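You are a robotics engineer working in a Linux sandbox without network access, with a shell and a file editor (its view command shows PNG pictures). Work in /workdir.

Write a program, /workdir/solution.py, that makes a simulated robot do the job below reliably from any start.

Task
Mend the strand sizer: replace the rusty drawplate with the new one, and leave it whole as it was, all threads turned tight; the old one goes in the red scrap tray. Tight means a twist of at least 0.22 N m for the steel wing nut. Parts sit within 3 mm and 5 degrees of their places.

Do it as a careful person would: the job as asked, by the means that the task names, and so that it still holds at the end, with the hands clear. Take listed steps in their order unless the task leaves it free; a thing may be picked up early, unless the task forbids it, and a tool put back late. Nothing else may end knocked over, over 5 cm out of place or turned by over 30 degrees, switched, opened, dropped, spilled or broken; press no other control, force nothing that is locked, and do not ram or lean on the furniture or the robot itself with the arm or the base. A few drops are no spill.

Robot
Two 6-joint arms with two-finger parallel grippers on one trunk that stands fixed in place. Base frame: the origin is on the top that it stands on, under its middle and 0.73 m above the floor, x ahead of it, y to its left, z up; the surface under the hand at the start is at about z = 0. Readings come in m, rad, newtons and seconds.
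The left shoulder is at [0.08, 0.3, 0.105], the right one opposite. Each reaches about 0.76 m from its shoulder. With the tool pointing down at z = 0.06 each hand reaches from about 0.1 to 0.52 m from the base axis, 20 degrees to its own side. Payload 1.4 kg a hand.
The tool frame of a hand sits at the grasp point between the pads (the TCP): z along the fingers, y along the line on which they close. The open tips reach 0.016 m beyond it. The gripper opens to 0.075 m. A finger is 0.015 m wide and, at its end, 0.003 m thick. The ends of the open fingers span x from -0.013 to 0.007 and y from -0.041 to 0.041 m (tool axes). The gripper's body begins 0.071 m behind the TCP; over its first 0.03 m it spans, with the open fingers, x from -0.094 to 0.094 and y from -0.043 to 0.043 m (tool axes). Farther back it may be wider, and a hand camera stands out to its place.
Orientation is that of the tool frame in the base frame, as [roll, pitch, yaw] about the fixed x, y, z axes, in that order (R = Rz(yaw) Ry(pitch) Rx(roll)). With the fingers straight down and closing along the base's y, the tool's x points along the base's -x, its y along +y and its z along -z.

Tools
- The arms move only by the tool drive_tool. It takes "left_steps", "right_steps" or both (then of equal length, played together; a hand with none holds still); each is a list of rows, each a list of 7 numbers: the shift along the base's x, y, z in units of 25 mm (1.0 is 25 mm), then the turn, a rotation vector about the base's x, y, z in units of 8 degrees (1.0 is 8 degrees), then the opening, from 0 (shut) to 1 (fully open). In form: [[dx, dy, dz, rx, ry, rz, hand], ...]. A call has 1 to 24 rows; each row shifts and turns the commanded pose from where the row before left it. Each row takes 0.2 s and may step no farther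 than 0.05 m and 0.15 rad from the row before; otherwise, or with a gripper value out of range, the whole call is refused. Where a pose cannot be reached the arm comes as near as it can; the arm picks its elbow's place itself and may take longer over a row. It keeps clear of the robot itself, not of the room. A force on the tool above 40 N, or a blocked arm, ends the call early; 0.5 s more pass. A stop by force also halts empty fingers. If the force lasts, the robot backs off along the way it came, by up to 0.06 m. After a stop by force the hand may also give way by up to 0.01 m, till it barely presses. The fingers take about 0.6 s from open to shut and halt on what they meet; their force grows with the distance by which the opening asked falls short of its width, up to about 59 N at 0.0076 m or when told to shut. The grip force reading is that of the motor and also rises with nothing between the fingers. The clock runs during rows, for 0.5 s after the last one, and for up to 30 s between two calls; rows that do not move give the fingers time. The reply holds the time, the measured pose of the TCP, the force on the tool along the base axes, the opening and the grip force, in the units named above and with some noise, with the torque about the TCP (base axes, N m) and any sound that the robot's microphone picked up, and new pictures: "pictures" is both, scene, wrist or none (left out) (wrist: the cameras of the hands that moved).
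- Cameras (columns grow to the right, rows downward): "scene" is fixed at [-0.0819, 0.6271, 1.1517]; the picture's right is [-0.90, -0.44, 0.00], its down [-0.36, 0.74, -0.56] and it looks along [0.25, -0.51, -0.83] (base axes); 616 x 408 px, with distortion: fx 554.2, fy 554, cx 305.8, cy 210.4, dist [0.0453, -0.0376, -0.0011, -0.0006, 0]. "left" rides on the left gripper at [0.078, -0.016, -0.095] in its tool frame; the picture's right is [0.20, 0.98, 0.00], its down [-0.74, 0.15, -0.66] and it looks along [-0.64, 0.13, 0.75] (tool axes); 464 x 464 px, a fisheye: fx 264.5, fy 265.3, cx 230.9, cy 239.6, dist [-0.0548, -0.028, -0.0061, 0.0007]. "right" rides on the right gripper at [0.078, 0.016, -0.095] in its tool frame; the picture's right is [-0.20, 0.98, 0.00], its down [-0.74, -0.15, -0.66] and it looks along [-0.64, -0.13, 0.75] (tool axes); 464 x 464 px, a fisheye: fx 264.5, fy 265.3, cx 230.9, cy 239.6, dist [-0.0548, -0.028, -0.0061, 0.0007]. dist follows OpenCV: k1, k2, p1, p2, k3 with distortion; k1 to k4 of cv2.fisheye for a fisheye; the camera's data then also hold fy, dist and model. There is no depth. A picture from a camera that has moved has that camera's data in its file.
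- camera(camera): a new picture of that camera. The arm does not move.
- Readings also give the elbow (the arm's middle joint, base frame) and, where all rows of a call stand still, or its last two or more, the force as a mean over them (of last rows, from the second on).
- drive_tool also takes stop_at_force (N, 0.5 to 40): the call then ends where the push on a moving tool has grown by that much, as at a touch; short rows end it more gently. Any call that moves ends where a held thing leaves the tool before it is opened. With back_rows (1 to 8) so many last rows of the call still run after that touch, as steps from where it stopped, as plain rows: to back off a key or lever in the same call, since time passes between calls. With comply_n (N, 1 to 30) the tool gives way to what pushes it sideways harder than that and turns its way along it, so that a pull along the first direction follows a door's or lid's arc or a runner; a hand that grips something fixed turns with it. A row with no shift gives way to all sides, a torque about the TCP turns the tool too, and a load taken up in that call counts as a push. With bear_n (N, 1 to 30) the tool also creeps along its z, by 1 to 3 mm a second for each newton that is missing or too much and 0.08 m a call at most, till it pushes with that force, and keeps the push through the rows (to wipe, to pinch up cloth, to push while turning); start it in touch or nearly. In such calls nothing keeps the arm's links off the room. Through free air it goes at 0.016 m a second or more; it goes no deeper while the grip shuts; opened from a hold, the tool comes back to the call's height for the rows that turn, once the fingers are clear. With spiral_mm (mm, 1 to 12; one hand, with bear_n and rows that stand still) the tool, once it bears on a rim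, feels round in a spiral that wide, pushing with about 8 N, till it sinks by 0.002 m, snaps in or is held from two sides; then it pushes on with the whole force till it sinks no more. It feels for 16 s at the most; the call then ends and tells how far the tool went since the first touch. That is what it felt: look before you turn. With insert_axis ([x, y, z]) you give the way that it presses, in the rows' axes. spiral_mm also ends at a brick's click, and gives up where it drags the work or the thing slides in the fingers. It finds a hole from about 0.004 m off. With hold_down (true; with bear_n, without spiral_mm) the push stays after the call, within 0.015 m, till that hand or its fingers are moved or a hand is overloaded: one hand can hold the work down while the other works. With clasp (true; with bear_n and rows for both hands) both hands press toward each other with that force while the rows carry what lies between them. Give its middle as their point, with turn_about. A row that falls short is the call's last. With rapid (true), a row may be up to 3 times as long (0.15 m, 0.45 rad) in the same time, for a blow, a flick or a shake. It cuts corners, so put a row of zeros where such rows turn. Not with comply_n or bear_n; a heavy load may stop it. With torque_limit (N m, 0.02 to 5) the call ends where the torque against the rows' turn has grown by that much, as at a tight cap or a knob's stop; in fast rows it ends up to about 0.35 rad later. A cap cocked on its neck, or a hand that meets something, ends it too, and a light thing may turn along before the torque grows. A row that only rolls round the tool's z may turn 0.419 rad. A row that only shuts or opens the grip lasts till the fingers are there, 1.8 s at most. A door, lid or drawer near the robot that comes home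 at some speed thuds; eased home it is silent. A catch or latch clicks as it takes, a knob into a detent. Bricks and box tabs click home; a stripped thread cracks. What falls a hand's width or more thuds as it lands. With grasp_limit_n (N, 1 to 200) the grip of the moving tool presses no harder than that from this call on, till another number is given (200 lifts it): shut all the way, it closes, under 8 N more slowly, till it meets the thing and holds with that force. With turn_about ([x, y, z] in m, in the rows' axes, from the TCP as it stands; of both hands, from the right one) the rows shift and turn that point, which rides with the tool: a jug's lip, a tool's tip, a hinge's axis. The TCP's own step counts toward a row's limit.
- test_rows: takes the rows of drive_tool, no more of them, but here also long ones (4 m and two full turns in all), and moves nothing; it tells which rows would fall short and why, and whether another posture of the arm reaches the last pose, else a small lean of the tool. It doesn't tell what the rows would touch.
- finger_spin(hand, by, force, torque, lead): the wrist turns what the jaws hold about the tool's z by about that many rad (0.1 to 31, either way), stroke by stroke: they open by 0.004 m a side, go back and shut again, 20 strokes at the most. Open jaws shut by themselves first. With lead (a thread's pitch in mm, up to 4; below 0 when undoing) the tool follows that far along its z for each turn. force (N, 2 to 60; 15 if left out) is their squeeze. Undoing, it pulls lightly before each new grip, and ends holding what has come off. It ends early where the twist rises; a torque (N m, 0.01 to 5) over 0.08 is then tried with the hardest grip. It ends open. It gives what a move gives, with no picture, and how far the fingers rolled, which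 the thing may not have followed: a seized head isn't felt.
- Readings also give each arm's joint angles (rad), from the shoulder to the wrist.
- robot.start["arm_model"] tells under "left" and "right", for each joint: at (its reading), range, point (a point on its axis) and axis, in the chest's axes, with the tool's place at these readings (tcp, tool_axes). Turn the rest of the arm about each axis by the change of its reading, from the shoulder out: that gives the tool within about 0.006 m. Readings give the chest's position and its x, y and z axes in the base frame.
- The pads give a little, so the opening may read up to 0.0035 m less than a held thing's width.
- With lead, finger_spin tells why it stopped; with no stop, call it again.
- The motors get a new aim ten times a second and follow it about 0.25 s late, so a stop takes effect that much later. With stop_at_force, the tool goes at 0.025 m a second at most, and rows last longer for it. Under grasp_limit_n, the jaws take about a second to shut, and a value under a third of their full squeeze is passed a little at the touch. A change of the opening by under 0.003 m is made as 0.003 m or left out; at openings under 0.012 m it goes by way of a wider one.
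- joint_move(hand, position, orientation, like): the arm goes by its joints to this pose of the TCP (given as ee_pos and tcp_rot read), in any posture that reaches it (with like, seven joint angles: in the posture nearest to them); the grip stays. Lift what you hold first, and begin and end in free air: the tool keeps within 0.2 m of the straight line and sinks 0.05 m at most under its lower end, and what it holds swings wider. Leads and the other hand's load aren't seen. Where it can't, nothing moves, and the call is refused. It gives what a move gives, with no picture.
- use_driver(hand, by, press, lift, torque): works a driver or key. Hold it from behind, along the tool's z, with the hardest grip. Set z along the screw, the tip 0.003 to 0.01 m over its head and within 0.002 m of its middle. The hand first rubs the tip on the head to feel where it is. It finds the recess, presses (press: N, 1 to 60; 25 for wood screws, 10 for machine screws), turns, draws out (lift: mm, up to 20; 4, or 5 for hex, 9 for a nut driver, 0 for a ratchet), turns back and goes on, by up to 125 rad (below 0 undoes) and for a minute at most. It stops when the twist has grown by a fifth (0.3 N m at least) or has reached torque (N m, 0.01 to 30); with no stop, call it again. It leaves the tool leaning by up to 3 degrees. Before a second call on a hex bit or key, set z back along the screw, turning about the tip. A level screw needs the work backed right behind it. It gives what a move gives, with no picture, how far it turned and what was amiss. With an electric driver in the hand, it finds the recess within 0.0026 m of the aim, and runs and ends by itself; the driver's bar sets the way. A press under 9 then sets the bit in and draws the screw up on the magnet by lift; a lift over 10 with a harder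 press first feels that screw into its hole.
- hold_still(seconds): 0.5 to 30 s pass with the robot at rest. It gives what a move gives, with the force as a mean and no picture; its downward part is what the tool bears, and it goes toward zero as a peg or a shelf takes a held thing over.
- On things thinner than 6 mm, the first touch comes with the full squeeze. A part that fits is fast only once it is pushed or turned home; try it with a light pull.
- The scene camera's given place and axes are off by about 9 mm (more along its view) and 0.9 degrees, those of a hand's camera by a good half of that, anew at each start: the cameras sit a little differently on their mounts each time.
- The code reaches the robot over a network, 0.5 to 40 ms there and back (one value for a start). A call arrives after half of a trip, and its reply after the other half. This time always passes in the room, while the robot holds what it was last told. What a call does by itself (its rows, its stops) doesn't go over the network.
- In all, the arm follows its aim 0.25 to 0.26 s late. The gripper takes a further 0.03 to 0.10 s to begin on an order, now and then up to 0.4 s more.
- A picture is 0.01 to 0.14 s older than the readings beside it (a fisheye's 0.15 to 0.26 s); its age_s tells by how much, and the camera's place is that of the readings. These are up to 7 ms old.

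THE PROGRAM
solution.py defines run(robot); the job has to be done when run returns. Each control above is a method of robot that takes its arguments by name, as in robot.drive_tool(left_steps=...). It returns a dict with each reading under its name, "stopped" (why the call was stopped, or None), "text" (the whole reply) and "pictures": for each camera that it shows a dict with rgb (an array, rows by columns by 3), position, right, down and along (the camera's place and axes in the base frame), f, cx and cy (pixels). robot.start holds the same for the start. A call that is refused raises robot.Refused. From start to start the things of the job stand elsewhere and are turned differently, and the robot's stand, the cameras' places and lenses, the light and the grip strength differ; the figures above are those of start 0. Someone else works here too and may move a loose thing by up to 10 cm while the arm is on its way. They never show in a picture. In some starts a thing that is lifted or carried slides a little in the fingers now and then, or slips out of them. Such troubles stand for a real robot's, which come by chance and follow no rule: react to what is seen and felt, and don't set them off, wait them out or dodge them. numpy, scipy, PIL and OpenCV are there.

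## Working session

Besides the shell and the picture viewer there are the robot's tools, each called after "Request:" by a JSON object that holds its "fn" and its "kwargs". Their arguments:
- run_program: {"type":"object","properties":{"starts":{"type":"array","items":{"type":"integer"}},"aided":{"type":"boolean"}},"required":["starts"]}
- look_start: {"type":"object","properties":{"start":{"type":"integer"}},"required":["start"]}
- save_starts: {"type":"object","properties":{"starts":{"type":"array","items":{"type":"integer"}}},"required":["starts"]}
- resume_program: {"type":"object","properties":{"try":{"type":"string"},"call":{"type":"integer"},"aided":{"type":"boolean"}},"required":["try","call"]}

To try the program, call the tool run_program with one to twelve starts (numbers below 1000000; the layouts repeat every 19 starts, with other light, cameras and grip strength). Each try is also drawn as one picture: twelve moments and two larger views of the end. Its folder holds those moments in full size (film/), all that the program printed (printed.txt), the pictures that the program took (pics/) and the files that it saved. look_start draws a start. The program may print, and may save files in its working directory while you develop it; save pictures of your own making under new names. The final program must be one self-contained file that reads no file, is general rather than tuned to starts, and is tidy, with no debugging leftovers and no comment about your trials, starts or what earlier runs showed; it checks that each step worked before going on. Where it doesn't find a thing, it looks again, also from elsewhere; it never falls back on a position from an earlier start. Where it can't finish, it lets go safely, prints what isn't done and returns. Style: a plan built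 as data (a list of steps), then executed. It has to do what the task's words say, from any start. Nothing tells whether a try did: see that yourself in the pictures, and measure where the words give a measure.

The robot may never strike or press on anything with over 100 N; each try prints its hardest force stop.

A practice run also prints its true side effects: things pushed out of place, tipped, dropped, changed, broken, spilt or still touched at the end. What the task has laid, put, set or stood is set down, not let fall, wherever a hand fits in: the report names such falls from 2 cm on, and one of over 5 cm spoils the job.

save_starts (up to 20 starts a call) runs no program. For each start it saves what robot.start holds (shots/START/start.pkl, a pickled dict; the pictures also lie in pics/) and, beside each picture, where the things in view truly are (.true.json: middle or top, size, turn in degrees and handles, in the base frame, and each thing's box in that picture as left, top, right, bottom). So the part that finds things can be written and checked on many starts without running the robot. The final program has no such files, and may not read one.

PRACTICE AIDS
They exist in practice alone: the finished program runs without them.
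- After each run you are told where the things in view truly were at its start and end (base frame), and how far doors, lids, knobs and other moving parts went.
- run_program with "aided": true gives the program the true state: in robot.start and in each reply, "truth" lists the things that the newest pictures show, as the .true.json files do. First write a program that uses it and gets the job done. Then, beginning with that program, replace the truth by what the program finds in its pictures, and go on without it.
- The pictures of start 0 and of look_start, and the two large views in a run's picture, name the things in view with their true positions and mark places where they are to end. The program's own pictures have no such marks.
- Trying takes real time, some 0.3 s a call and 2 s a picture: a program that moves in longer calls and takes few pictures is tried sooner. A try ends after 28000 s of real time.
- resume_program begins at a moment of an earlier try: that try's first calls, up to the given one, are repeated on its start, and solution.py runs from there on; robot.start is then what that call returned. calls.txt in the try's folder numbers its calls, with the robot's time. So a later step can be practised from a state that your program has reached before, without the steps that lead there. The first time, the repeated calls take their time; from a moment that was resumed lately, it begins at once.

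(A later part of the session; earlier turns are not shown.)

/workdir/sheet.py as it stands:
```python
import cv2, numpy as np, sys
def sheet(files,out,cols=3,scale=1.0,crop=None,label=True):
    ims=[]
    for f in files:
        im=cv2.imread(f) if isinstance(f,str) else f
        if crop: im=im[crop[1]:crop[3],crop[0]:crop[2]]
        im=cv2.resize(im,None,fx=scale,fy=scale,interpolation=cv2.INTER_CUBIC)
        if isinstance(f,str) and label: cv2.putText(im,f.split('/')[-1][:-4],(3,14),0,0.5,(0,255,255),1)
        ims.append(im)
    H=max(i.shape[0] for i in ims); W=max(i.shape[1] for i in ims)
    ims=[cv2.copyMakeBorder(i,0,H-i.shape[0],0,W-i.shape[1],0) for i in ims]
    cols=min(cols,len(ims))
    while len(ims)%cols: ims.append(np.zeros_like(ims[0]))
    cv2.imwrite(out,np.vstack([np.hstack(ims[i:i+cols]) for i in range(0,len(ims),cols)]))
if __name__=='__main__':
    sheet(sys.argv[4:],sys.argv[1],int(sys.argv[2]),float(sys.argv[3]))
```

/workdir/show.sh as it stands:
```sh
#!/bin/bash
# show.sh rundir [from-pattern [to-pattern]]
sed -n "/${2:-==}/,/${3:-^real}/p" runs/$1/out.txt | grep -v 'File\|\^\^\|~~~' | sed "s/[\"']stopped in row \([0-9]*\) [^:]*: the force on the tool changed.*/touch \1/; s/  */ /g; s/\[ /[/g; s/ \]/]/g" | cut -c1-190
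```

```bash
cd /workdir && cat src/f_bench.py
```

```text
from e_arm import *  # dev


# ---------------------------------------------------------------- what is known of the bench

def on_top(shift, turn, rise=0.3 * MM):
    """The doubt of a thing that stands on a level top."""
    return spread([shift, shift, rise], [0.2 * DEG, 0.2 * DEG, turn])


def at_cells(cells, points):
    """The values of a map of the bench under these points."""
    index = np.round((points[..., :2] + SPAN) / CELL).astype(int).clip(0, len(cells) - 1)
    return cells[index[..., 1], index[..., 0]]


def plain_cells(view):
    """The cells that show nothing but the bench's plain top, and those that show the brighter paper of the leaflet."""
    level, tinted = cv2.GaussianBlur(view.rgb.mean(2), (0, 0), 1.0), np.linalg.norm(view.tint, axis=2)
    near = view.overhead(level * (tinted < 0.13))[np.linalg.norm(GRID, axis=2) < 0.2]
    if (near > 60).sum() < 200:
        return np.zeros((2, *GRID.shape[:2]), bool)
    level /= np.median(near[near > 60])
    ripple = cv2.morphologyEx(level, cv2.MORPH_GRADIENT, np.ones((3, 3), np.uint8))
    masks = (tinted < 0.13) & (level > 0.6) & (level < 1.3) & (ripple < 0.14), (tinted < 0.25) & (level > 1.2)
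    close = np.linalg.norm(GRID - view.pose[:3, 3], axis=2) < 2.2 * view.pose[2, 3]
    bare, paper = (view.overhead(mask.astype(np.uint8)) * close for mask in masks)
    return cv2.morphologyEx(bare, cv2.MORPH_OPEN, np.ones((9, 9), np.uint8)) > 0, paper > 0


def patches(view, mask, height):
    """The patches of a mask, laid on a level plane: the middle, the long axis (as y) and the sides of each."""
    flat = cv2.morphologyEx(view.overhead(mask, height), cv2.MORPH_CLOSE, np.ones((3, 3), np.uint8))
    for contour in cv2.findContours(flat, cv2.RETR_EXTERNAL, cv2.CHAIN_APPROX_SIMPLE)[0]:
        middle, sides, angle = cv2.minAreaRect(contour)
        yaw = wrap(angle * DEG + (sides[0] > sides[1]) * np.pi / 2, np.pi)
        yield pose([*(np.array(middle) * CELL - SPAN), 0]) @ spin(yaw), (np.sort(sides) + 1) * CELL


def match(view, shape, seen, doubt, others, wide):
    """Fit a shape near a pose in the camera's frame. On a small shape, edges are sought close by only."""
    reaches = (8, 5, 3, 2, 1.5) if np.ptp(shape.corners, axis=0).max() > 0.06 else (4, 3, 2, 1.5)
    start = seen @ search([(view, seen, others)], shape, doubt) if wide else seen
    return Fit(view, shape, start, doubt, others, reaches)


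def sighting(view, shape, place, doubt, others, wide=False):
    """Fit a shape near a pose on the bench. The fit's `found` is the pose at which it is seen."""
    seen = inv(view.pose) @ place
    doubt = doubt + moved_doubt(inv(seen), view.doubt)
    fit = match(view, shape, seen, doubt, view.among(others), wide)
    fit.found = view.pose @ fit.place
    return fit


def best_of(fits, least):
    good = (fit for fit in fits if fit.match >= least and fit.firm >= least / 2 and fit.count >= 15)
    return max(good, key=lambda fit: fit.match, default=None)


def spot(view, shape, colour, height, size, others=(), least=0.6):
    """Look for a shape anywhere in a picture, starting from the patches of a colour that have about this size."""
    guesses = [(abs(np.log(sides / size)).sum(), place) for place, sides in patches(view, view.coloured(colour), height)
               if 0.45 * size[1] < sides[1] < 1.6 * size[1] + 0.02 and 0.4 * size[0] < sides[0] < 2.5 * size[0] + 0.02
               and not any(other.colour == colour and other.distance(place[:3, 3]) < 8 * MM for other in others)]
    return best_of((sighting(view, shape, place, on_top(4 * MM + 0.05 * size[1], 6 * DEG), others, wide=True)
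                    for _, place in sorted(guesses, key=lambda guess: guess[0])[:3]), least)


class Bench:
    """Where the things are, in the sizer's frame, and which cells of the bench were seen bare."""

    def __init__(self):
        self.sizer, self.robot = Thing("sizer", FRAME + STUDS), Thing("robot", ROBOT, pose())
        self.tray, self.rack = Thing("scrap tray", TRAY, looks=TRAY_HULL), Thing("plate rack", RACK)
        self.leaflet = Thing("leaflet", LEAFLET, berth=LEAFLET_BERTH)
        parts = [nut("right wing nut", -STUD_Y), nut("left wing nut", STUD_Y), collar("right collar", -STUD_Y),
                 collar("left collar", STUD_Y), bar("clamp bar"), plate("rusty plate", OLD_PLATE, (0, -25, 25)),
                 plate("new plate", NEW_PLATE, (-38, 38, 0))]
        self.parts = {part.name: part for part in parts}
        self.new = self.parts["new plate"]
        self.new.place, self.new.mounted, self.racked = None, False, True
        self.bare, self.shunned = np.zeros(GRID.shape[:2], bool), []

    def things(self, *but):
        """The things whose places are known. None is, till the sizer is found."""
        things = [self.sizer, self.tray, self.rack, self.leaflet, *self.parts.values()] * (self.sizer.place is not None)
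        return [thing for thing in things if thing.place is not None and thing not in but]

    def forget(self, part):
        """From now on, a part's place is not known. Tells the one that it had."""
        part.last_place, part.place, part.mounted = part.place, None, False
        self.racked &= part is not self.new
        return part.last_place

    def landmark(self):
        """The sizer with the parts on it that cannot turn, as one shape, and all other things."""
        fixed = [part for part in self.parts.values() if part.mounted and part.pieces is not NUT]
        pieces = [piece for part in fixed for piece in placed(part.pieces, part.place)]
        return Shape(*self.sizer.pieces, *pieces), self.things(self.sizer, *fixed)

    def clearances(self, points, *but):
        """How close each point comes to the things on the bench."""
        return np.min([thing.distance(points) for thing in [self.robot, *self.things()] if thing not in but], axis=0)

    def clearance(self, points, *but):
        return self.clearances(points, *but).min()

    def charted(self):
        """The cells of which it is known what stands there."""
        near = [thing.distance(GRID + EZ * thing.low[0, 2]) < 30 * MM
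                for thing in self.things() if thing.place[2, 3] < 0.01]
        return np.any([cv2.dilate(self.bare.astype(np.uint8), np.ones((5, 5), np.uint8)), *near], axis=0)

    def elbow_room(self, reserved):
        """How far each cell is from all that is not bare bench, or too close to a loose part."""
        free = self.bare & (self.robot.distance(GRID) > 15 * MM)
        for at in self.shunned:
            free &= np.linalg.norm(GRID - at, axis=2) > 0.03
        for thing in self.things() + reserved:
            if thing.place[2, 3] < 0.01:
                free &= thing.distance(GRID) > (30 * MM if isinstance(thing, Part) else 5 * MM)
        return cv2.distanceTransform(free.astype(np.uint8), cv2.DIST_L2, 5) * CELL

    # ---- seeing

    @staticmethod
    def know_fingers(arm, view):
        """Learn from the fingers in a picture how the camera sits on the hand."""
        hand, doubt = arm.expect(arm.hand_at)
        fit = match(view, fingers(arm.gap), hand, doubt, [(PALM, hand)], np.trace(doubt[:3, :3]) > (2 * MM) ** 2)
        if fit.match > 0.6:
            arm.learn(arm.hand_at, fit)

    def look(self, arm, just_gripped=False):
        """Take a hand picture, and learn from it where the hand is and how it holds its load."""
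        view = arm.picture()
        if arm.gap > 0.07:
            self.know_fingers(arm, view)
        view.blinds = [(fingers(arm.gap), arm.hand), (PALM, arm.hand)]
        view.pose, view.doubt = arm.expect(arm.camera_at)
        if arm.load:
            self.feel_plate(arm, view, just_gripped) if arm.load.thin else self.feel(arm, view)
            view.blinds.append((arm.load.shape, arm.hand @ arm.held))
        if self.sizer.place is not None:
            self.locate(arm, view)
            self.bare |= plain_cells(view)[0]
        return view

    def locate(self, arm, view):
        shape, others = self.landmark()
        unsure = np.trace(view.doubt[:3, :3]) > (4 * MM) ** 2
        for wide in (True,) if unsure else (False, True):
            fit = sighting(view, shape, pose(), spread(0.5 * MM, 0.2 * DEG), others, wide)
            located = fit.match > 0.6 and fit.count > 80
            view.located = located  # dev
            if located:
                arm.learn(lambda state: inv(arm.camera_at(state)), fit)
                view.pose, view.doubt = arm.expect(arm.camera_at)
            if located or len(fit.outline.points) < 100:
                return

    def feel(self, arm, view):
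        """See how the load sits in the fingers: as it did, or a little aside, or else slid down and swung."""
        part, seen = arm.load, arm.hand @ arm.held
        others = view.among(self.things())
        for slid, (along, down, swing) in enumerate([(0.7, 0.25, 0.7), (1.5, 0.5, 1), (1.5, 4, 6)]):
            doubt = spread(np.array([along, 0.4, down]) * MM, np.array([0.5, swing, 4 if part.round else 0.7]) * DEG)
            doubt = moved_doubt(pose(turn=inv(arm.held)), doubt)
            fit = best_of((match(view, part.shape, seen @ spin(turn), doubt, others, slid) for turn in part.wobble),
                          part.likeness)
            view.felt = fit is not None and (slid or np.linalg.norm((fit.place - seen)[:3, 3]) < 1.6 * MM)  # dev
            if fit and (slid or np.linalg.norm((fit.place - seen)[:3, 3]) < 1.6 * MM):
                arm.held = inv(arm.hand) @ fit.place
                return

    def feel_plate(self, arm, view, just_gripped):
        """A held plate shows only its edge, and a slide looks much like a shift sideways. So the first picture tells
        how it sits between the pads, and later on it can only have slid or swung in its own plane."""
        shape, others = self.looks(arm.load, arm.tool @ arm.held), view.among(self.things())

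        def fit(shift, turn, wide, swing=0):
            held = pose(turn=rot(EY * swing * DEG)) @ arm.held
            doubt = moved_doubt(inv(held), spread(np.array(shift) * MM, np.array(turn) * DEG))
            return match(view, shape, arm.hand @ held, doubt, others, wide)

        if just_gripped:
            least, fits = 50, [fit((1.5, 0.6, 0.3), (0.8, 0.5, 0.8), True)]
        else:
            still = fit((0.3, 0.05, 0.3), (0.08, 0.3, 0.08), False)
            least, swings = max(1.7 * still.count, 90), (0, -18, 18, -36, 36) if still.match < 0.6 else ()
            fits = [fit((1.5, 0.05, 4), (0.08, 6, 0.08), True, swing) for swing in swings]
        best = max(fits, key=lambda fit: fit.count, default=None)
        view.felt = (0 if just_gripped else still.count, [fit.count for fit in fits])  # dev
        if best and best.count > least:
            arm.held = inv(arm.hand) @ best.place

    def find_leaflet(self, views):
        """Find the foot of the standing leaflet: a strip of paper with bare bench before it and at its ends."""
        tally = sum(paper * 1.0 - bare for bare, paper in map(plain_cells, views)).clip(-1, 1).astype(np.float32)
        best, (depth, width) = 1.2, LEAFLET_FOOT
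        reach = np.arange(-104, 105) * CELL
        for yaw in np.arange(0, 360, 3) * DEG:
            x, y, _ = np.moveaxis(carry(spin(-yaw), np.stack(np.meshgrid(reach, reach, [0]), -1)[:, :, 0]), -1, 0)
            foot = (abs(y) < width) & (abs(x - 0.02) < 0.02)
            rim = (abs(y) < width + 0.03) & (abs(x - 0.005) < 0.035) & ~foot
            score = cv2.filter2D(tally, -1, foot / foot.sum() - rim / rim.sum(), borderType=cv2.BORDER_CONSTANT)
            if score.max() > best:
                best = score.max()
                self.leaflet.place = pose(GRID.reshape(-1, 3)[score.argmax()]) @ spin(yaw) @ pose(EX * depth)

    def looks(self, thing, place):
        return NEW_PLATE_STANDING if thing is self.new and abs(place[2, 0]) < 0.3 else thing.looks

    def outfit(self, thing):
        """What to look for to find a thing, and what else is about: the rack and its plate count as one."""
        if self.racked and thing in (self.rack, self.new):
            return self.rack, Shape(*RACK, *placed(NEW_PLATE_STANDING.pieces, RACKED)), self.things(self.rack, self.new)
        return thing, self.looks(thing, thing.place), self.things(thing)

    def note(self, thing, fit):
        if fit:
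            thing.place = upright(fit.found) if slant(fit.found) < 3 * DEG else fit.found
            if thing.pieces is NUT and abs(thing.lowest(thing.place)) < 6 * MM:
                # A nut hardly shows how far off it is, but it lies on the bench.
                ray = carry(thing.place, thing.middle) - fit.outline.view.pose[:3, 3]
                thing.place = shifted(thing.place, -ray * thing.lowest(thing.place) / ray[2])
            if self.racked and thing is self.rack:
                turned = self.new.place is not None and self.new.place[:3, 0] @ thing.place[:3, 0] < 0
                self.new.place = thing.place @ RACKED @ spin(np.pi * turned)
        return fit is not None

    def follow(self, view, thing):
        """Look for a thing about where it was."""
        thing, shape, others = self.outfit(thing)
        for wide in (False, True):
            doubt = thing.doubt(thing.place, *((8 * MM, 6 * DEG, 3 * MM) if wide else (2 * MM, 2 * DEG, MM)))
            fits = (sighting(view, shape, thing.place @ spin(turn), doubt, others, wide) for turn in thing.wobble)
            if self.note(thing, best_of(fits, thing.likeness)):
                return True
        return False

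    def find(self, views, thing):
        """Look for a thing anywhere in some pictures."""
        thing, shape, others = self.outfit(thing)
        height, size = 0.6 * thing.size[2], np.sort(thing.size[:2])
        fits = (spot(view, shape, thing.colour, height, size, others, 0.4) for view in views)
        fits = [fit for fit in fits if fit and fit.match > 0.6 and fit.count > 90]
        return self.note(thing, max(fits, key=lambda fit: fit.firm * fit.match * fit.count, default=None))

    def seated(self, view, part, seat, play=0.5 * MM):
        """Whether a part is seen to sit in a seat, which leaves it some play to slide along and to lean."""
        doubt = spread([0.5 * MM, play, 2 * MM], np.array([1.5, 1.3 + 0.4 * play / MM, 1]) * DEG)
        shape = self.looks(part, seat) if part.thin else part.shape
        leeway = (2.7 * MM + 0.7 * play, 2 * MM + 3 * play, 3 * MM)
        fits = [sighting(view, shape, seat, doubt, self.things(part), wide) for wide in (False, True)]
        fits = [fit for fit in fits if fit.match > 0.7 and fit.count > 25
                and (abs(carry(inv(seat) @ fit.found, part.points) - part.points) < leeway).all()]
        return self.note(part, max(fits, key=lambda fit: fit.match, default=None))

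    def follow_nut(self, view, part):
        """See how a nut stands on its stud."""
        doubt, places = on_top(0.3 * MM, 5 * DEG, 2 * MM), [part.place @ spin(turn * DEG) for turn in range(0, 180, 10)]
        fit = best_of((sighting(view, part.shape, place, doubt, self.things(part)) for place in places), part.likeness)
        if fit:
            part.place = pose([*part.home[:2, 3], fit.found[2, 3]], upright(fit.found))
        return fit is not None

    # ---- looking for a part that has slipped or was moved

    def expected(self, view, solid):
        """What each second pixel should show, if the things were these solids: the point, how far it is, and its
        colour (-1 for the bench)."""
        pixels = np.stack(np.meshgrid(*[np.arange(0, count, 2.0) for count in view.size]), axis=-1)
        things = view.blinds + [(solid(thing), inv(view.pose) @ thing.place) for thing in (self.robot, *self.things())]
        rays = view.rays(pixels.reshape(-1, 2))
        depth, colour = np.hstack([cast(things, some) for some in np.array_split(rays, 12)])
        ways = rays @ view.pose[:3, :3].T
        floor = view.pose[2, 3] / np.maximum(-ways[:, 2], 1e-3)
        colour, depth = np.where(floor < depth, -1, colour), np.minimum(depth, floor)
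        colour[~view.shows(pixels).ravel() | (-ways[:, 2] < 0.55)] = COLOURS.index("black")
        return [values.reshape(pixels.shape[:2] + values.shape[1:])
                for values in (view.pose[:3, 3] + ways * depth[:, None], depth, colour)]

    def oddities(self, view, part):
        """Where a picture shows something that could be this part, and no known thing: areas and points.
        Steel shows only by its edges, so it is not sought close to those of the leaflet."""
        steel = part.colour == "steel"
        points, depth, colour = self.expected(view, lambda thing: thing.berth if steel else thing.shape)

        def within(codes, margin):
            return cv2.erode(np.isin(colour, codes).astype(np.uint8), np.ones((margin, margin), np.uint8))

        others = [COLOURS.index(name) for name in ("wood", "green", "red") if name != part.colour]
        if steel:
            grey = cv2.erode((np.linalg.norm(view.tint, axis=2) < 0.2).astype(np.uint8), np.ones((3, 3), np.uint8))
            edges = cv2.morphologyEx(np.log(view.smooth.mean(2) + 20), cv2.MORPH_GRADIENT, np.ones((3, 3), np.uint8))
            odd = grey[::2, ::2] * (((edges[::2, ::2] - 0.09) / 0.1).clip(0, 1) * within([-1], 5) + within(others, 3))
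            odd *= (colour != -1) | at_cells(self.charted(), points)
        else:
            odd = view.coloured(part.colour)[::2, ::2] * within([-1, *others], 3)
        area = odd * (2 * depth / view.focal[0]) ** 2 * (abs(points) < 0.45).all(-1)
        points, area, found = points[area > 0], area[area > 0], []
        while len(area) and len(found) < 3:
            seeds = points[::1 + len(points) // 300]
            near = np.linalg.norm((seeds[:, None] - points)[..., :2], axis=2) < 0.6 * part.size.max()
            near = near[(near @ area).argmax()]
            middle = np.average(points[near], 0, area[near])
            found.append((area[near].sum(), np.r_[middle[:2], np.median(points[near, 2])]))
            points, area = points[~near], area[~near]
        return [(size, at) for size, at in found if size > (8 * MM) ** 2]

    def tops(self, at, reach):
        """The heights of the level tops near a point on which something could lie."""
        around = at + np.array(box(*[(-reach, 0, reach)] * 2, [0]))
        heights = np.zeros(len(around))
        for thing in self.things(self.leaflet):
            inside = carry(inv(thing.place), around)[:, None, :2]
            under = ((inside > thing.low[:, :2]) & (inside < thing.high[:, :2])).all(2)
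            under &= ((thing.high - thing.low)[:, :2].min(1) > 10 * MM) & (thing.place[2, 2] > 0.99)
            heights = np.maximum(heights, (under * (thing.high[:, 2] + thing.place[2, 3])).max(1))
        return np.unique(heights.round(3))

    def guesses(self, part, at):
        """The poses in which a part could lie near a point. Of those that look alike, it is the least turned one."""
        before = heading(part.last_place[:3, 1]) - np.pi / 2
        return [pose([*at[:2], height]) @ spin(before + (yaw - period / 2) * DEG) @ part.laid(turn)
                for height in self.tops(at, 0.08 * part.size.max() + 2 * MM)
                for turn, period in part.rests for yaw in range(0, period, 12)]

    def possible(self, part, place):
        """Whether a part at this pose would not be sunk into the bench or into another thing."""
        points = carry(place, part.points)
        sunk = [thing.shape.holds(carry(inv(thing.place), points), 3 * MM) for thing in self.things(part, self.leaflet)]
        return part.lowest(place) > -6 * MM and np.any(sunk, axis=0).mean() < 0.15

    def identify(self, views, part, guesses):
        """Find out from close pictures whether a part lies near one of these poses."""
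        step = max(part.size.max() / 40, MM)
        others = [thing for thing in self.things(part) if thing.distance(guesses[0][:3, 3]) < part.size.max()]
        shifts, ranking = np.array(box(*[np.arange(-10, 11) * step] * 2, [0])), []
        for guess in guesses if views else ():
            places = np.tile(guess, (len(shifts), 1, 1))
            places[:, :3, 3] += shifts
            lines = [Outline(view, part.looks, inv(view.pose) @ guess, view.among(others), 150) for view in views]
            score = sum((likeness(line, inv(line.view.pose) @ places, 1.5 * step / MM)
                         for line in lines if len(line.points) > 20), np.zeros(len(places))) / len(views)
            ranking.append((score.max(), places[score.argmax()]))
        best, found = 0, None
        for score, place in sorted(ranking, key=lambda guess: -guess[0])[:6 if part.round else 4]:
            if not part.round:
                sights = [(view, inv(view.pose) @ place, view.among(others)) for view in views]
                doubt = part.doubt(place, 2 * step, 5 * DEG, 3 * step, 9 * DEG)
                place = place @ search(sights, part.looks, doubt, 7, 600)
            doubt = part.doubt(place, 1.5 * MM, 5 * DEG, MM, 2 * DEG)
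            fits = [sighting(view, part.looks, place, doubt, self.things(part)) for view in views]
            seen = np.mean([min(fit.match, 3 * fit.firm) for fit in fits if len(fit.outline.points) > 20] or 0)
            print('      guess', round(score, 2), np.round([(fit.match, fit.firm, fit.count) for fit in fits], 2).tolist(), (place[:3, 3] / MM).round(), np.degrees(np.arccos(place[2, 2].clip(-1, 1))).round()) if DEBUG else 0  # dev
            fit = max(fits, key=lambda fit: fit.match * fit.count)
            if seen > 0.3 + 0.25 * part.likeness and seen + score > best and self.possible(part, fit.found):
                best, found = seen + score, fit
        self.last = best, found  # dev
        if self.note(part, found) and part.thin:
            self.tell_ends(views, part)
        return found is not None

    @staticmethod
    def tell_ends(views, plate):
        """See from the holes in a plate's face which way round it lies."""
        lopsided = 0
        for view in views:
            pits = cv2.morphologyEx(np.log(view.smooth.mean(2) + 8), cv2.MORPH_BLACKHAT, np.ones((13, 13), np.uint8))
            lopsided += view.sample(pits, view.project(carry(inv(view.pose) @ plate.place, HOLES))) ** 2 @ HOLES[:, 1]
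        print('      lopsided', lopsided)  # dev
        plate.place = plate.place @ spin(np.pi * (lopsided < 0))
DEBUG = False  # dev
```

```bash
cd /workdir && ./show.sh 038_start194 "== 9" | sed -n 40,75p; python3 sheet.py tmp/s194.jpg 4 0.8 runs/038_start194/v038[1-9].jpg runs/038_start194/v039[0-2].jpg runs/038_start196/v023[4-8].jpg runs/038_start196/v031[0-9].jpg; ls runs/038_start194/v03[89]* runs/038_start196/v0[23]*
```

```text
 go #384 t=654.4 tool [-44.05 -56.14 126.45] roll 57 lag [-0.1 -1.1 -1.7] F [1.21 2.29 1.] Tz -0.01 gap 75.0
 look 385 right tool [-44. -56.04 126.49] located True jump [0.06 0.1 0.03 0. 0.05 0.24]
 oddities #385 t=654.4 view 379 378@[-35. -78. 22.]
 oddities #385 t=654.4 view 382 396@[-36. -74. 22.]
 oddities #385 t=654.4 view 385 383@[-39. -72. 22.] 184@[-348. -87. 0.] 142@[-346. -64. 0.]
 identify #385 t=654.4 right collar near [-35.64 -73.79 22.] True merit 1.59 [-38.25 -76.68 22.1] tilt 0
 choose #385 t=654.4 right collar right [0. 0. 18.5] w 21/42 makeshift 0.00 lean 0 roll 123
 go #387 t=661.1 tool [-37.53 -76.66 58.63] roll 124 lag [0.7 0.1 -3.] F [0.11 1.2 0.9] Tz -0.01 gap 75.0
 look 389 right tool [-36.19 -75.62 58.18] located True jump [1.25 1.23 -0.06 0.16 -0.08 0.09]
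 follow #389 t=662.0 right collar False [-38.25 -76.68 22.1 -0. -0. -34.14]
Trouble: the right collar is not where it was
 go #394 t=673.6 tool [17.87 -78.4 157.86] roll -56 lag [-1.3 -0.5 -1.6] F [1.31 2.69 1.8] Tz 0.04 gap 61.9
 look 396 right tool [18.12 -78.23 158.07] located True jump [-0.44 0.06 -0.47 -0.12 -0.08 0.21]
 go #397 t=677.3 tool [12.93 -59.8 157.99] roll 0 lag [-0.6 -0.8 -1.4] F [-1.5 -0.79 -1.3] Tz -0.05 gap 75.0
 look 398 right tool [13.17 -60.36 157.97] located True jump [0.25 -0.56 -0.03 -0.06 -0.01 -0.28]
 go #399 t=680.1 tool [-6.23 -55.39 157.43] roll 58 lag [-0.1 -0.9 -1.8] F [1.91 1.29 1.7] Tz 0.01 gap 75.0
 look 400 right tool [-6.26 -55.28 157.24] located True jump [-0.02 0.11 -0.19 0.08 0. -0.49]
 identify #400 t=680.1 right collar near [0. -74. 96.] False merit 0.00 None
 go #402 t=685.0 tool [-18.1 -79.11 134.6] roll -56 lag [0.4 0.1 -1.6] F [1. 1. 0.1] Tz -0.00 gap 75.0
 look 403 right tool [-18.81 -78.87 135.] located True jump [-0.71 0.25 0.4 0.06 0.02 0.33]
 go #405 t=688.4 tool [-26.1 -60.33 154.37] roll 0 lag [-0. 0.4 -1.6] F [-0.11 -1.5 -0.9] Tz -0.01 gap 75.0
 look 406 right tool [-25.56 -60.46 154.03] located True jump [0.54 -0.13 -0.34 0. -0.06 -0.27]
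 go #408 t=691.9 tool [-45.87 -58.15 135.56] roll 57 lag [0.2 0.1 -0.5] F [1. 0.9 1.] Tz -0.04 gap 75.0
 look 409 right tool [-45.81 -59.02 135.28] located True jump [0.06 -0.87 -0.27 -0.14 0.15 0.11]
 oddities #409 t=691.9 view 403 382@[-35. -78. 22.]
 oddities #409 t=691.9 view 406 396@[-35. -73. 22.]
 oddities #409 t=691.9 view 409 382@[-38. -72. 22.] 263@[-358. -78. 0.] 253@[-351. -101. 0.]
 go #412 t=700.1 tool [-16.21 -75.86 126.69] roll -56 lag [-0.7 -0.6 -1.7] F [1.5 0.59 0.3] Tz -0.01 gap 75.0
 look 413 right tool [-16.15 -76.01 127.19] located True jump [0.06 -0.16 0.5 0.03 -0.02 0.2]
 go #415 t=703.6 tool [-23.63 -57.64 156.04] roll 0 lag [-0.1 -0.7 -2.2] F [-0.91 -1.3 -0.3] Tz -0.04 gap 75.0
 look 416 right tool [-23.22 -56.95 155.76] located True jump [0.4 0.69 -0.28 0.17 -0.07 -0.57]
 go #418 t=707.0 tool [-42.44 -56. 126.22] roll 58 lag [0.9 -1.2 -2.1] F [0.91 1.2 0.4] Tz 0.02 gap 75.0
 look 419 right tool [-42.16 -56.16 126.04] located True jump [0.28 -0.17 -0.19 -0.04 0.05 0.18]
 oddities #419 t=707.0 view 413 375@[-35. -79. 22.]
 oddities #419 t=707.0 view 416 381@[-36. -73. 22.]
 oddities #419 t=707.0 view 419 378@[-39. -71. 22.] 151@[-347. -85. 0.] 98@[-344. -63. 0.]
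runs/038_start194/v0382.jpg
runs/038_start194/v0385.jpg
runs/038_start194/v0389.jpg
runs/038_start194/v0396.jpg
runs/038_start194/v0398.jpg
runs/038_start196/v0201.jpg
runs/038_start196/v0205.jpg
runs/038_start196/v0208.jpg
runs/038_start196/v0212.jpg
runs/038_start196/v0218.jpg
runs/038_start196/v0220.jpg
runs/038_start196/v0222.jpg
runs/038_start196/v0224.jpg
runs/038_start196/v0226.jpg
runs/038_start196/v0228.jpg
runs/038_start196/v0231.jpg
runs/038_start196/v0235.jpg
runs/038_start196/v0238.jpg
runs/038_start196/v0245.jpg
runs/038_start196/v0248.jpg
runs/038_start196/v0251.jpg
runs/038_start196/v0253.jpg
runs/038_start196/v0255.jpg
runs/038_start196/v0259.jpg
runs/038_start196/v0267.jpg
runs/038_start196/v0273.jpg
runs/038_start196/v0275.jpg
runs/038_start196/v0278.jpg
runs/038_start196/v0280.jpg
runs/038_start196/v0284.jpg
runs/038_start196/v0286.jpg
runs/038_start196/v0289.jpg
runs/038_start196/v0302.jpg
runs/038_start196/v0314.jpg
runs/038_start196/v0326.jpg
runs/038_start196/v0355.jpg[ WARN:0@0.122] global loadsave.cpp:275 findDecoder imread_('runs/038_start194/v039[0-2].jpg'): can't open/read file: check file path/integrity
Traceback (most recent call last):
  File "/workdir/sheet.py", line 16, in <module>
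    sheet(sys.argv[4:],sys.argv[1],int(sys.argv[2]),float(sys.argv[3]))
    ~~~~~^^^^^^^^^^^^^^^^^^^^^^^^^^^^^^^^^^^^^^^^^^^^^^^^^^^^^^^^^^^^^^
  File "/workdir/sheet.py", line 7, in sheet
    im=cv2.resize(im,None,fx=scale,fy=scale,interpolation=cv2.INTER_CUBIC)
cv2.error: OpenCV(4.12.0) /io/opencv/modules/imgproc/src/resize.cpp:4208: error: (-215:Assertion failed) !ssize.empty() in function 'resize'
```

View /workdir/tmp/s194.jpg

```text
The path /workdir/tmp/s194.jpg does not exist. Please provide a valid path.
```

```bash
cd /workdir && python3 sheet.py tmp/s194.jpg 3 0.7 runs/038_start194/v0382.jpg runs/038_start194/v0385.jpg runs/038_start194/v0389.jpg runs/038_start196/v0235.jpg runs/038_start196/v0238.jpg runs/038_start196/v0314.jpg
```

```text
(no output)
```

View /workdir/tmp/s194.jpg

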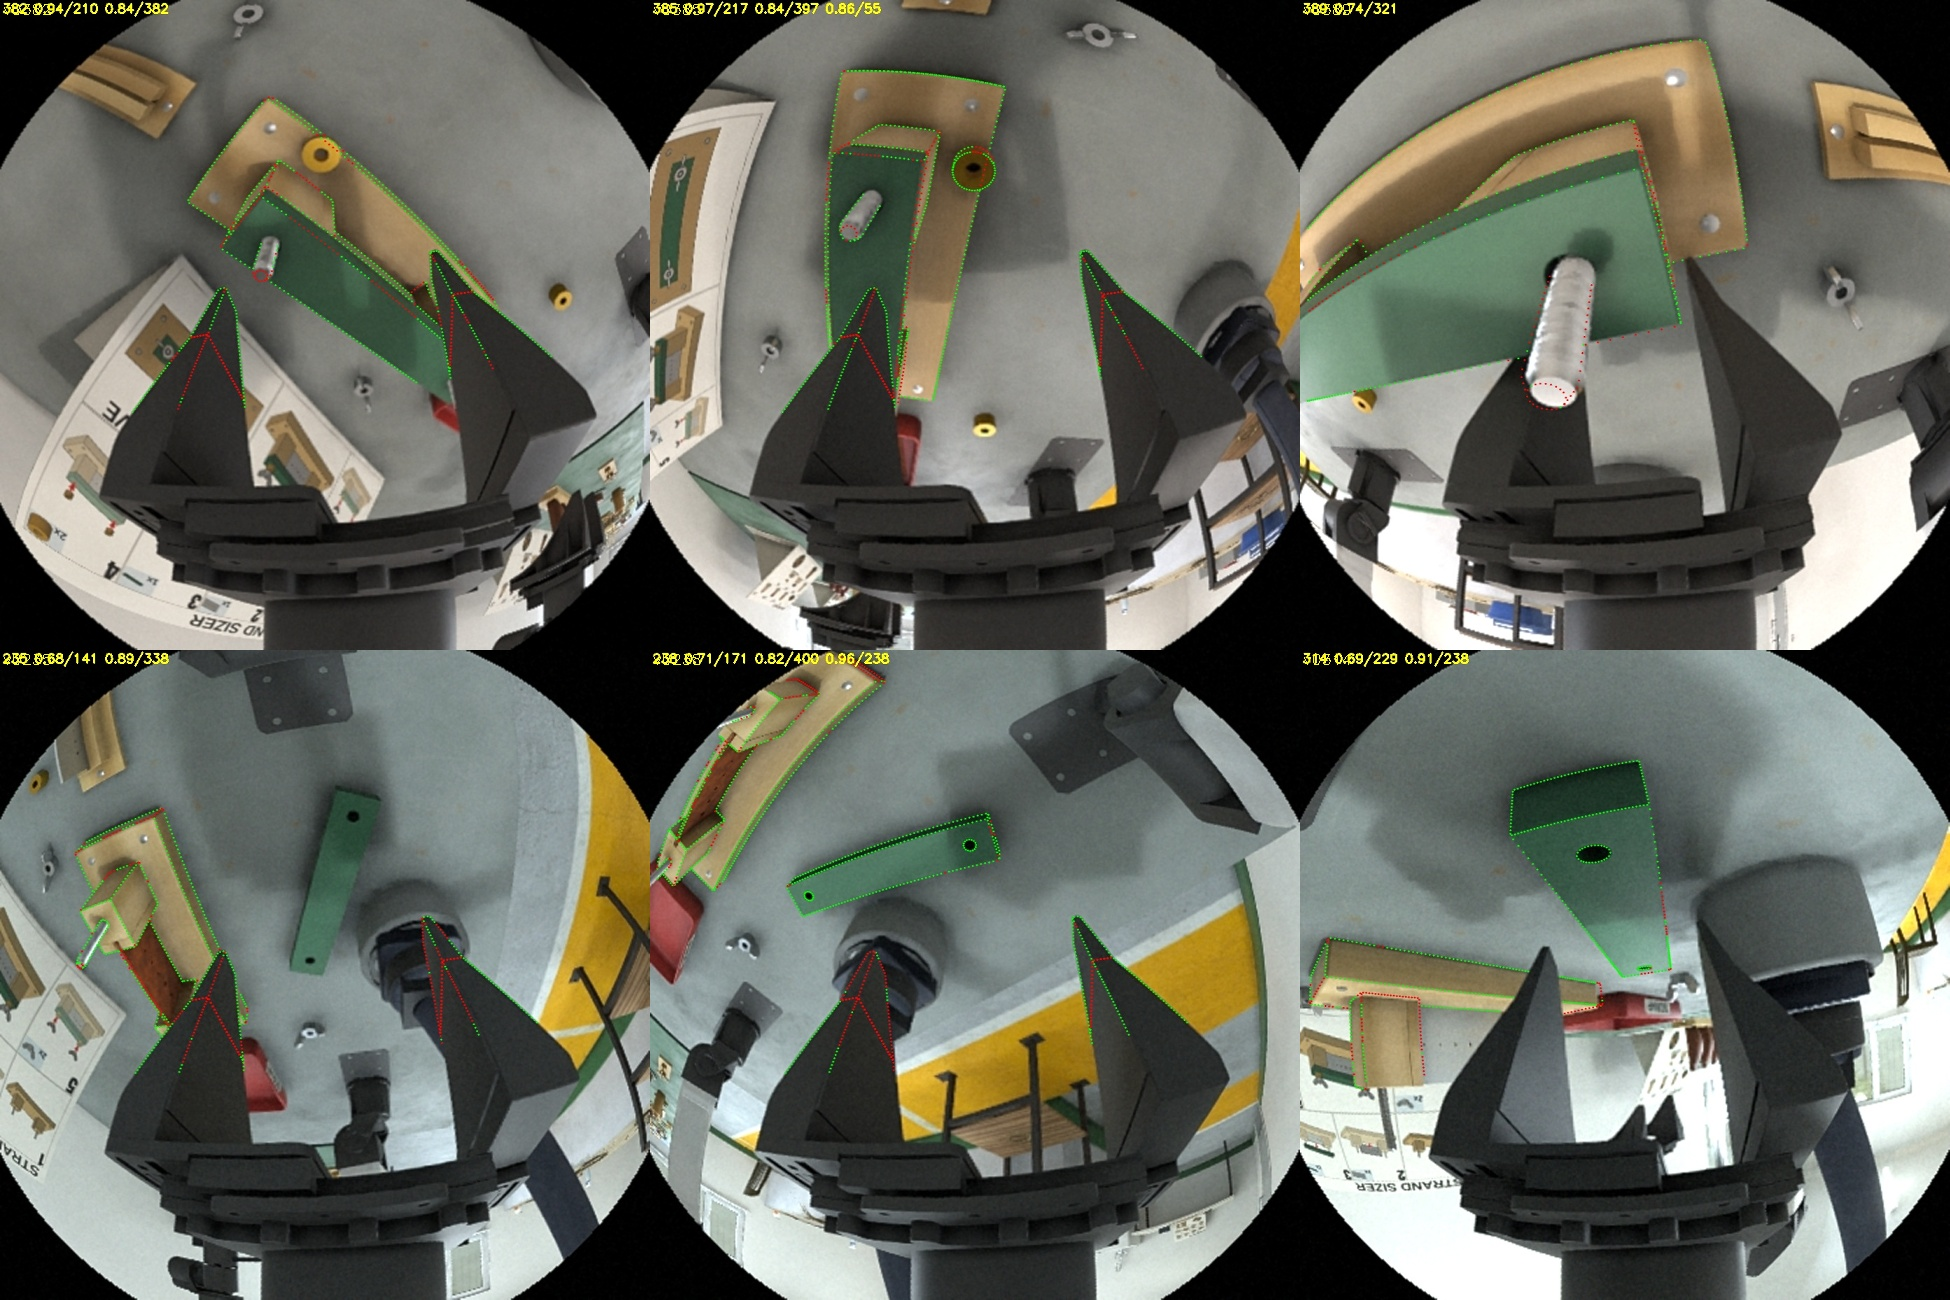

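```bash
cd /workdir && cat src/c_view.py | sed -n 1,240p; cat ed.py
```

```text
from b_solids import *  # dev


# ---------------------------------------------------------------- pictures

CELL, SPAN = 2.5 * MM, 0.55
GRID = np.stack(np.meshgrid(*[np.arange(-SPAN, SPAN, CELL)] * 2, [0.0]), axis=-1)[:, :, 0]


class View:
    """One picture with its lens. `pose` and `doubt` tell where the camera was, `blinds` what is in its way."""

    def __init__(self, shot):
        self.fisheye = shot.get("model") == "fisheye"
        self.focal = np.array([shot["f"], shot.get("fy", shot["f"])])
        self.centre = np.array([shot["cx"], shot["cy"]])
        self.dist = np.array(shot.get("dist", np.zeros(5)), float)
        axes = np.column_stack([shot["right"], shot["down"], shot["along"]])
        self.read = pose(shot["position"], Rotation.from_matrix(axes).as_matrix())
        self.pose, self.doubt, self.blinds = self.read, spread(10 * MM, DEG), []
        self.rgb = np.asarray(shot["rgb"], np.float32)
        self.size = np.array(self.rgb.shape[1::-1])
        lit = (cv2.blur(self.rgb.max(2), (5, 5)) > 14).astype(np.uint8)
        rim = cv2.convexHull(cv2.findNonZero(lit))
        self.field = cv2.erode(cv2.fillConvexPoly(np.zeros_like(lit), rim, 1), np.ones((11, 11), np.uint8),
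                               borderValue=0)
        self.rgb *= 110 / np.median(self.rgb[self.field > 0])
        logs = np.log(cv2.GaussianBlur(self.rgb, (0, 0), 0.8) + 8)
        self.tint = np.dstack([logs[..., 0] - logs[..., 1], logs[..., 2] - logs[..., 1]])
        self.tint -= np.median(self.tint[self.field > 0], axis=0).clip(-0.45, 0.45)
        self.smooth = cv2.GaussianBlur(self.rgb, (0, 0), 0.6)

    def project(self, points):
        """Pixels of points that are given in the camera's frame."""
        k, flat, depth = self.dist, points[..., :2], points[..., 2:]
        if self.fisheye:
            radius = np.linalg.norm(flat, axis=-1, keepdims=True) + 1e-12
            angle = np.minimum(np.arctan2(radius, depth), 1.3)
            flat = flat / radius * angle * np.polyval([*k[3::-1], 1], angle ** 2)
        else:
            flat = flat / np.maximum(depth, 1e-3)
            square = np.minimum((flat ** 2).sum(-1, keepdims=True), 1)
            flat = (flat * (np.polyval([k[4], k[1], k[0], 1], square) + 2 * (flat @ k[[3, 2]])[..., None])
                    + square * k[[3, 2]])
        return flat * self.focal + self.centre

    def rays(self, pixels):
        undo = cv2.fisheye.undistortPoints if self.fisheye else cv2.undistortPoints
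        flat = undo(((pixels - self.centre) / self.focal).reshape(-1, 1, 2), np.eye(3), self.dist)
        return unit(np.column_stack([flat.reshape(-1, 2), np.ones(len(flat))]))

    @staticmethod
    def sample(image, pixels):
        grid = pixels.reshape(-1, pixels.shape[-2], 2).astype(np.float32)
        values = cv2.remap(image, grid, None, cv2.INTER_LINEAR, borderMode=cv2.BORDER_REPLICATE)
        return values.reshape(pixels.shape[:-1] + image.shape[2:])

    def shows(self, pixels):
        return (self.sample(self.field, pixels) > 0) & (abs(pixels / self.size - 0.5) < 0.495).all(-1)

    def coloured(self, colour):
        """Which pixels have one of the bright colours."""
        tint = np.array(TINT[colour])
        share = self.tint @ tint / (tint @ tint)
        aside = abs(self.tint @ (tint[::-1] * [1, -1])) / (tint @ tint)
        return ((share > 0.5) & (aside < 0.3 * share + 0.05)).astype(np.uint8)

    def among(self, things):
        """The shapes that may be in the way, with their poses in the camera's frame."""
        return self.blinds + [(thing.shape, inv(self.pose) @ thing.place) for thing in things]

    def overhead(self, image, height=0.0):
        """An image of this view, laid on a level plane and seen from above, on the cells of GRID."""
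        seen = carry(inv(self.pose), GRID + EZ * height)
        pixels = self.project(seen)
        return self.sample(image, pixels) * (self.shows(pixels) & (seen[..., 2] > 0.5 * np.linalg.norm(seen, axis=-1)))


def cast(things, rays):
    """Depth and colour of what rays from the camera meet; things are (shape, pose in the camera's frame)."""
    depth, colour = np.full(len(rays), np.inf), np.zeros(len(rays), int)
    for shape, place in things:
        reach, piece = shape.cast(inv(place)[:3, 3], rays @ place[:3, :3])
        colour = np.where(reach < depth, shape.colour[piece], colour)
        depth = np.minimum(depth, reach)
    return depth, colour


class Outline:
    """Points on the edges of a shape that the camera should see, and the colours on their two sides."""

    def __init__(self, view, shape, place, others=(), most=1000, margin=3.0):
        edges, share = shape.outline(inv(place)[:3, 3], 2.5 / view.focal[0], most)
        a, b = shape.corners[shape.ends[edges, 0]], shape.corners[shape.ends[edges, 1]]
        points = a + share[:, None] * (b - a)
        seen = carry(place, points)
        pixels = view.project(seen)
        along = unit(view.project(carry(place, points + 0.2 * MM * unit(b - a))) - pixels)
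        across = along[:, ::-1] * [-1, 1]
        keep = view.shows(pixels) & (seen[:, 2] > 0.01) if len(edges) else np.zeros(0, bool)
        colours = np.zeros((2, len(edges)), int)
        if keep.any():
            things, distance = [(shape, place), *others], np.linalg.norm(seen, axis=1)
            keep &= cast(things, unit(seen))[0] > distance - 0.5 * MM
            for side, sign in enumerate((-1, 1)):
                colours[side] = cast(things, view.rays(pixels + sign * 1.2 * across))[1]
                if others:
                    keep &= cast(others, view.rays(pixels + sign * margin * across))[0] > distance - 6 * MM
        self.view, self.edges, self.share = view, edges[keep], share[keep]
        self.points, self.across, self.colours = points[keep], across[keep], colours[:, keep]
        mirror, black = (self.colours == COLOURS.index(colour) for colour in ("steel", "black"))
        self.step = (TINTS[self.colours[1]] - TINTS[self.colours[0]]) * ~(mirror | black).any(0)[:, None]
        self.rise = black[0] * 1.0 - black[1]
        self.border = self.colours[0] != self.colours[1]

    def pixels(self, place):
        return self.view.project(carry(place, self.points))

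    def profile(self, image, pixels, offsets):
        along = self.across[:, ::-1] * [-1, 1]
        line = pixels[:, None] + offsets[:, None] * self.across[:, None]
        return sum(self.view.sample(image, line + t * along[:, None]) for t in (-1.3, 0, 1.3)) / 3

    def evidence(self, pixels, reach):
        """For offsets across each edge point: how much the picture there looks like that edge (0 to 1)."""
        offsets = np.arange(-reach - 2, reach + 2.1, 0.5)
        rgb, tint = (self.profile(image, pixels, offsets) for image in (self.view.smooth, self.view.tint))
        slope = rgb[:, 6:-2] - rgb[:, 2:-6]
        level = (rgb[:, 8:] + rgb[:, :-8]).mean(2) / 2
        contrast = np.linalg.norm(slope, axis=2) / (level + 30)
        score = contrast / (contrast + 0.25)
        size = np.linalg.norm(self.step, axis=1)
        agree = ((tint[:, 8:] - tint[:, :-8]) * self.step[:, None]).sum(2) / (size[:, None] ** 2 + 1e-6)
        score = np.where(size[:, None] > 0.2, (0.4 + 0.6 * score) * (agree * 1.6).clip(0, 1), 0.8 * score)
        score *= (self.rise[:, None] * slope.sum(2) >= 0) | (size[:, None] > 0.2)
        return offsets[4:-4], score, contrast

    def find(self, pixels, reach):
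        """Offset (px) of the picture's edge from each point, and the trust in it."""
        offsets, score, contrast = self.evidence(pixels, reach + 0.5)
        peak = (contrast[:, 1:-1] >= contrast[:, :-2]) & (contrast[:, 1:-1] > contrast[:, 2:])
        merit = peak * score[:, 1:-1] * np.exp(-0.5 * (offsets[1:-1] / (0.8 * reach)) ** 2)
        rows, best = np.arange(len(pixels)), merit.argmax(1) + 1
        before, at, after = (contrast[rows, best + k] for k in (-1, 0, 1))
        fine = (0.25 * (before - after) / np.minimum(before - 2 * at + after, -1e-6)).clip(-0.25, 0.25)
        trust = np.where(merit.max(1) > 0, ((score[rows, best] - 0.12) / 0.4).clip(0, 1), 0)
        return offsets[best] + fine, trust

    def slopes(self, place):
        """How each point's offset changes with a small motion of the shape in its own frame."""
        here = self.pixels(place)
        return np.column_stack([((self.pixels(place @ motion(d)) - here) * self.across).sum(1)
                                for d in np.eye(6) * 1e-5]) / 1e-5


class Fit:
    """Moves a shape till its edges lie on the picture's. `doubt` is the covariance of its pose (own frame).

    `count` edge points then agree. `match` is their share, `firm` their share in the direction that is worst off.
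    """

    def __init__(self, view, shape, place, doubt, others=(), reaches=(8, 5, 3, 2, 1.5)):
        start, stiff = place, np.linalg.inv(doubt)
        self.place, self.info, self.match, self.firm, self.count = place, np.zeros((6, 6)), 0.0, 0.0, 0
        for reach in reaches:
            self.outline = line = Outline(view, shape, place, others, margin=min(reach, 4) + 1)
            if len(line.points) < 8:
                return
            found, trust = line.find(line.pixels(place), reach)
            slopes, astray = line.slopes(place), six_of(inv(start) @ place)
            step = np.zeros(6)
            for scale in np.maximum(reach * np.array([0.7, 0.5, 0.35, 0.25, 0.25]), 0.45):
                weight = trust / (1 + ((found - slopes @ step) / scale) ** 2) ** 2 / max(1.5, reach) ** 2
                info = slopes.T @ (weight[:, None] * slopes)
                step = np.linalg.solve(info + stiff, slopes.T @ (weight * found) - stiff @ astray)
            place = place @ motion(step)
        good = (abs(found - slopes @ step) < 0.9) & (trust > 0.2)
        self.good = good  # dev
        self.place, self.info, self.count = place, info, int(good.sum())
        self.match = good[line.border].mean() if line.border.any() else 0.0
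        pull = slopes[line.border, :3] ** 2
        self.firm = (good[line.border] @ pull / (pull.sum(0) + 1e-3 * pull.sum() + 1e-9)).min()


def spread(shift, turn):
    return np.diag(np.r_[np.broadcast_to(shift, 3), np.broadcast_to(turn, 3)] ** 2)


def adjoint(frame):
    """Maps a small motion given in `frame` to the same motion given in its parent."""
    turn, out = frame[:3, :3], np.zeros((6, 6))
    out[:3, :3] = out[3:, 3:] = turn
    out[:3, 3:] = np.cross(frame[:3, 3], turn.T).T
    return out


def moved_doubt(frame, doubt):
    return adjoint(frame) @ doubt @ adjoint(frame).T


def likeness(line, places, width=None):
    """How well an outline lies on the picture at each of many poses; the closer the poses, the finer the test."""
    view = line.view
    pixels = view.project(np.einsum("nij,mj->nmi", places[:, :3, :3], line.points) + places[:, None, :3, 3])
    width = width or np.clip(0.5 * (pixels * line.across).sum(2).std(0).mean(), 1.5, 9)
    out, back = pixels + width * line.across, pixels - width * line.across
    size = (line.step ** 2).sum(1)
    tinted = size > 0.04
    score = np.zeros(pixels.shape[:2])
    if tinted.any():
        change = view.sample(view.tint, out[:, tinted]) - view.sample(view.tint, back[:, tinted])
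        score[:, tinted] = (1.4 * (change * line.step[tinted]).sum(2) / size[tinted]).clip(0, 1)
    if not tinted.all():
        a, b = (view.sample(view.smooth, side[:, ~tinted]).mean(2) for side in (out, back))
        change = (a - b) / ((a + b) / 2 + 30)
        change = np.where(line.rise[~tinted] != 0, change * line.rise[~tinted], 0.6 * abs(change)).clip(0)
        score[:, ~tinted] = change / (change + 0.15)
    return score.mean(1)


def search(sights, shape, doubt, rounds=5, tries=900):
    """A rough correction of a pose with a wide doubt: random ones are drawn ever closer round the best so far.

    A sight is a view, the shape's pose in the frame of its camera, and the other things in that frame.
    """
    chance = np.random.default_rng(0)
    stiff, mean, scatter = np.linalg.inv(doubt), np.zeros(6), doubt
    for _ in range(rounds):
        lines = [(Outline(view, shape, place @ motion(mean), others, 400), place) for view, place, others in sights]
        lines = [(line, place) for line, place in lines if len(line.points) >= 8]
        if not lines:
            break
        for _ in range(2):
            sixes = mean + chance.standard_normal((tries, 6)) @ np.linalg.cholesky(scatter).T
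            moves = np.tile(np.eye(4), (tries, 1, 1))
            moves[:, :3, 3], moves[:, :3, :3] = sixes[:, :3], rot(sixes[:, 3:])
            score = np.mean([likeness(line, place @ moves) for line, place in lines], axis=0)
            best = sixes[np.argsort(0.002 * ((sixes @ stiff) * sixes).sum(1) - score)[:tries // 25]]
            mean, scatter = best[:tries // 75].mean(0), 1.3 * np.cov(best.T) + 1e-4 * doubt
    return motion(mean)
def sub(p,a,b):
    p=p if '/' in p or p.endswith('.py') else {'a':'src/a_geom.py','b':'src/b_solids.py','c':'src/c_view.py','d':'src/d_things.py','e':'src/e_arm.py','f':'src/f_bench.py','g':'src/g_job.py'}[p]
    s=open(p).read();assert s.count(a)==1,(p,s.count(a),a);open(p,'w').write(s.replace(a,b))
def cut(p,a,b,new):
    """replace from marker a up to (not including) marker b"""
    p=p if '/' in p or p.endswith('.py') else {'a':'src/a_geom.py','b':'src/b_solids.py','c':'src/c_view.py','d':'src/d_things.py','e':'src/e_arm.py','f':'src/f_bench.py','g':'src/g_job.py'}[p]
    s=open(p).read();assert s.count(a)==1,(p,s.count(a),a);i=s.index(a);j=s.index(b,i+1) if b else len(s);open(p,'w').write(s[:i]+new+s[j:])
```

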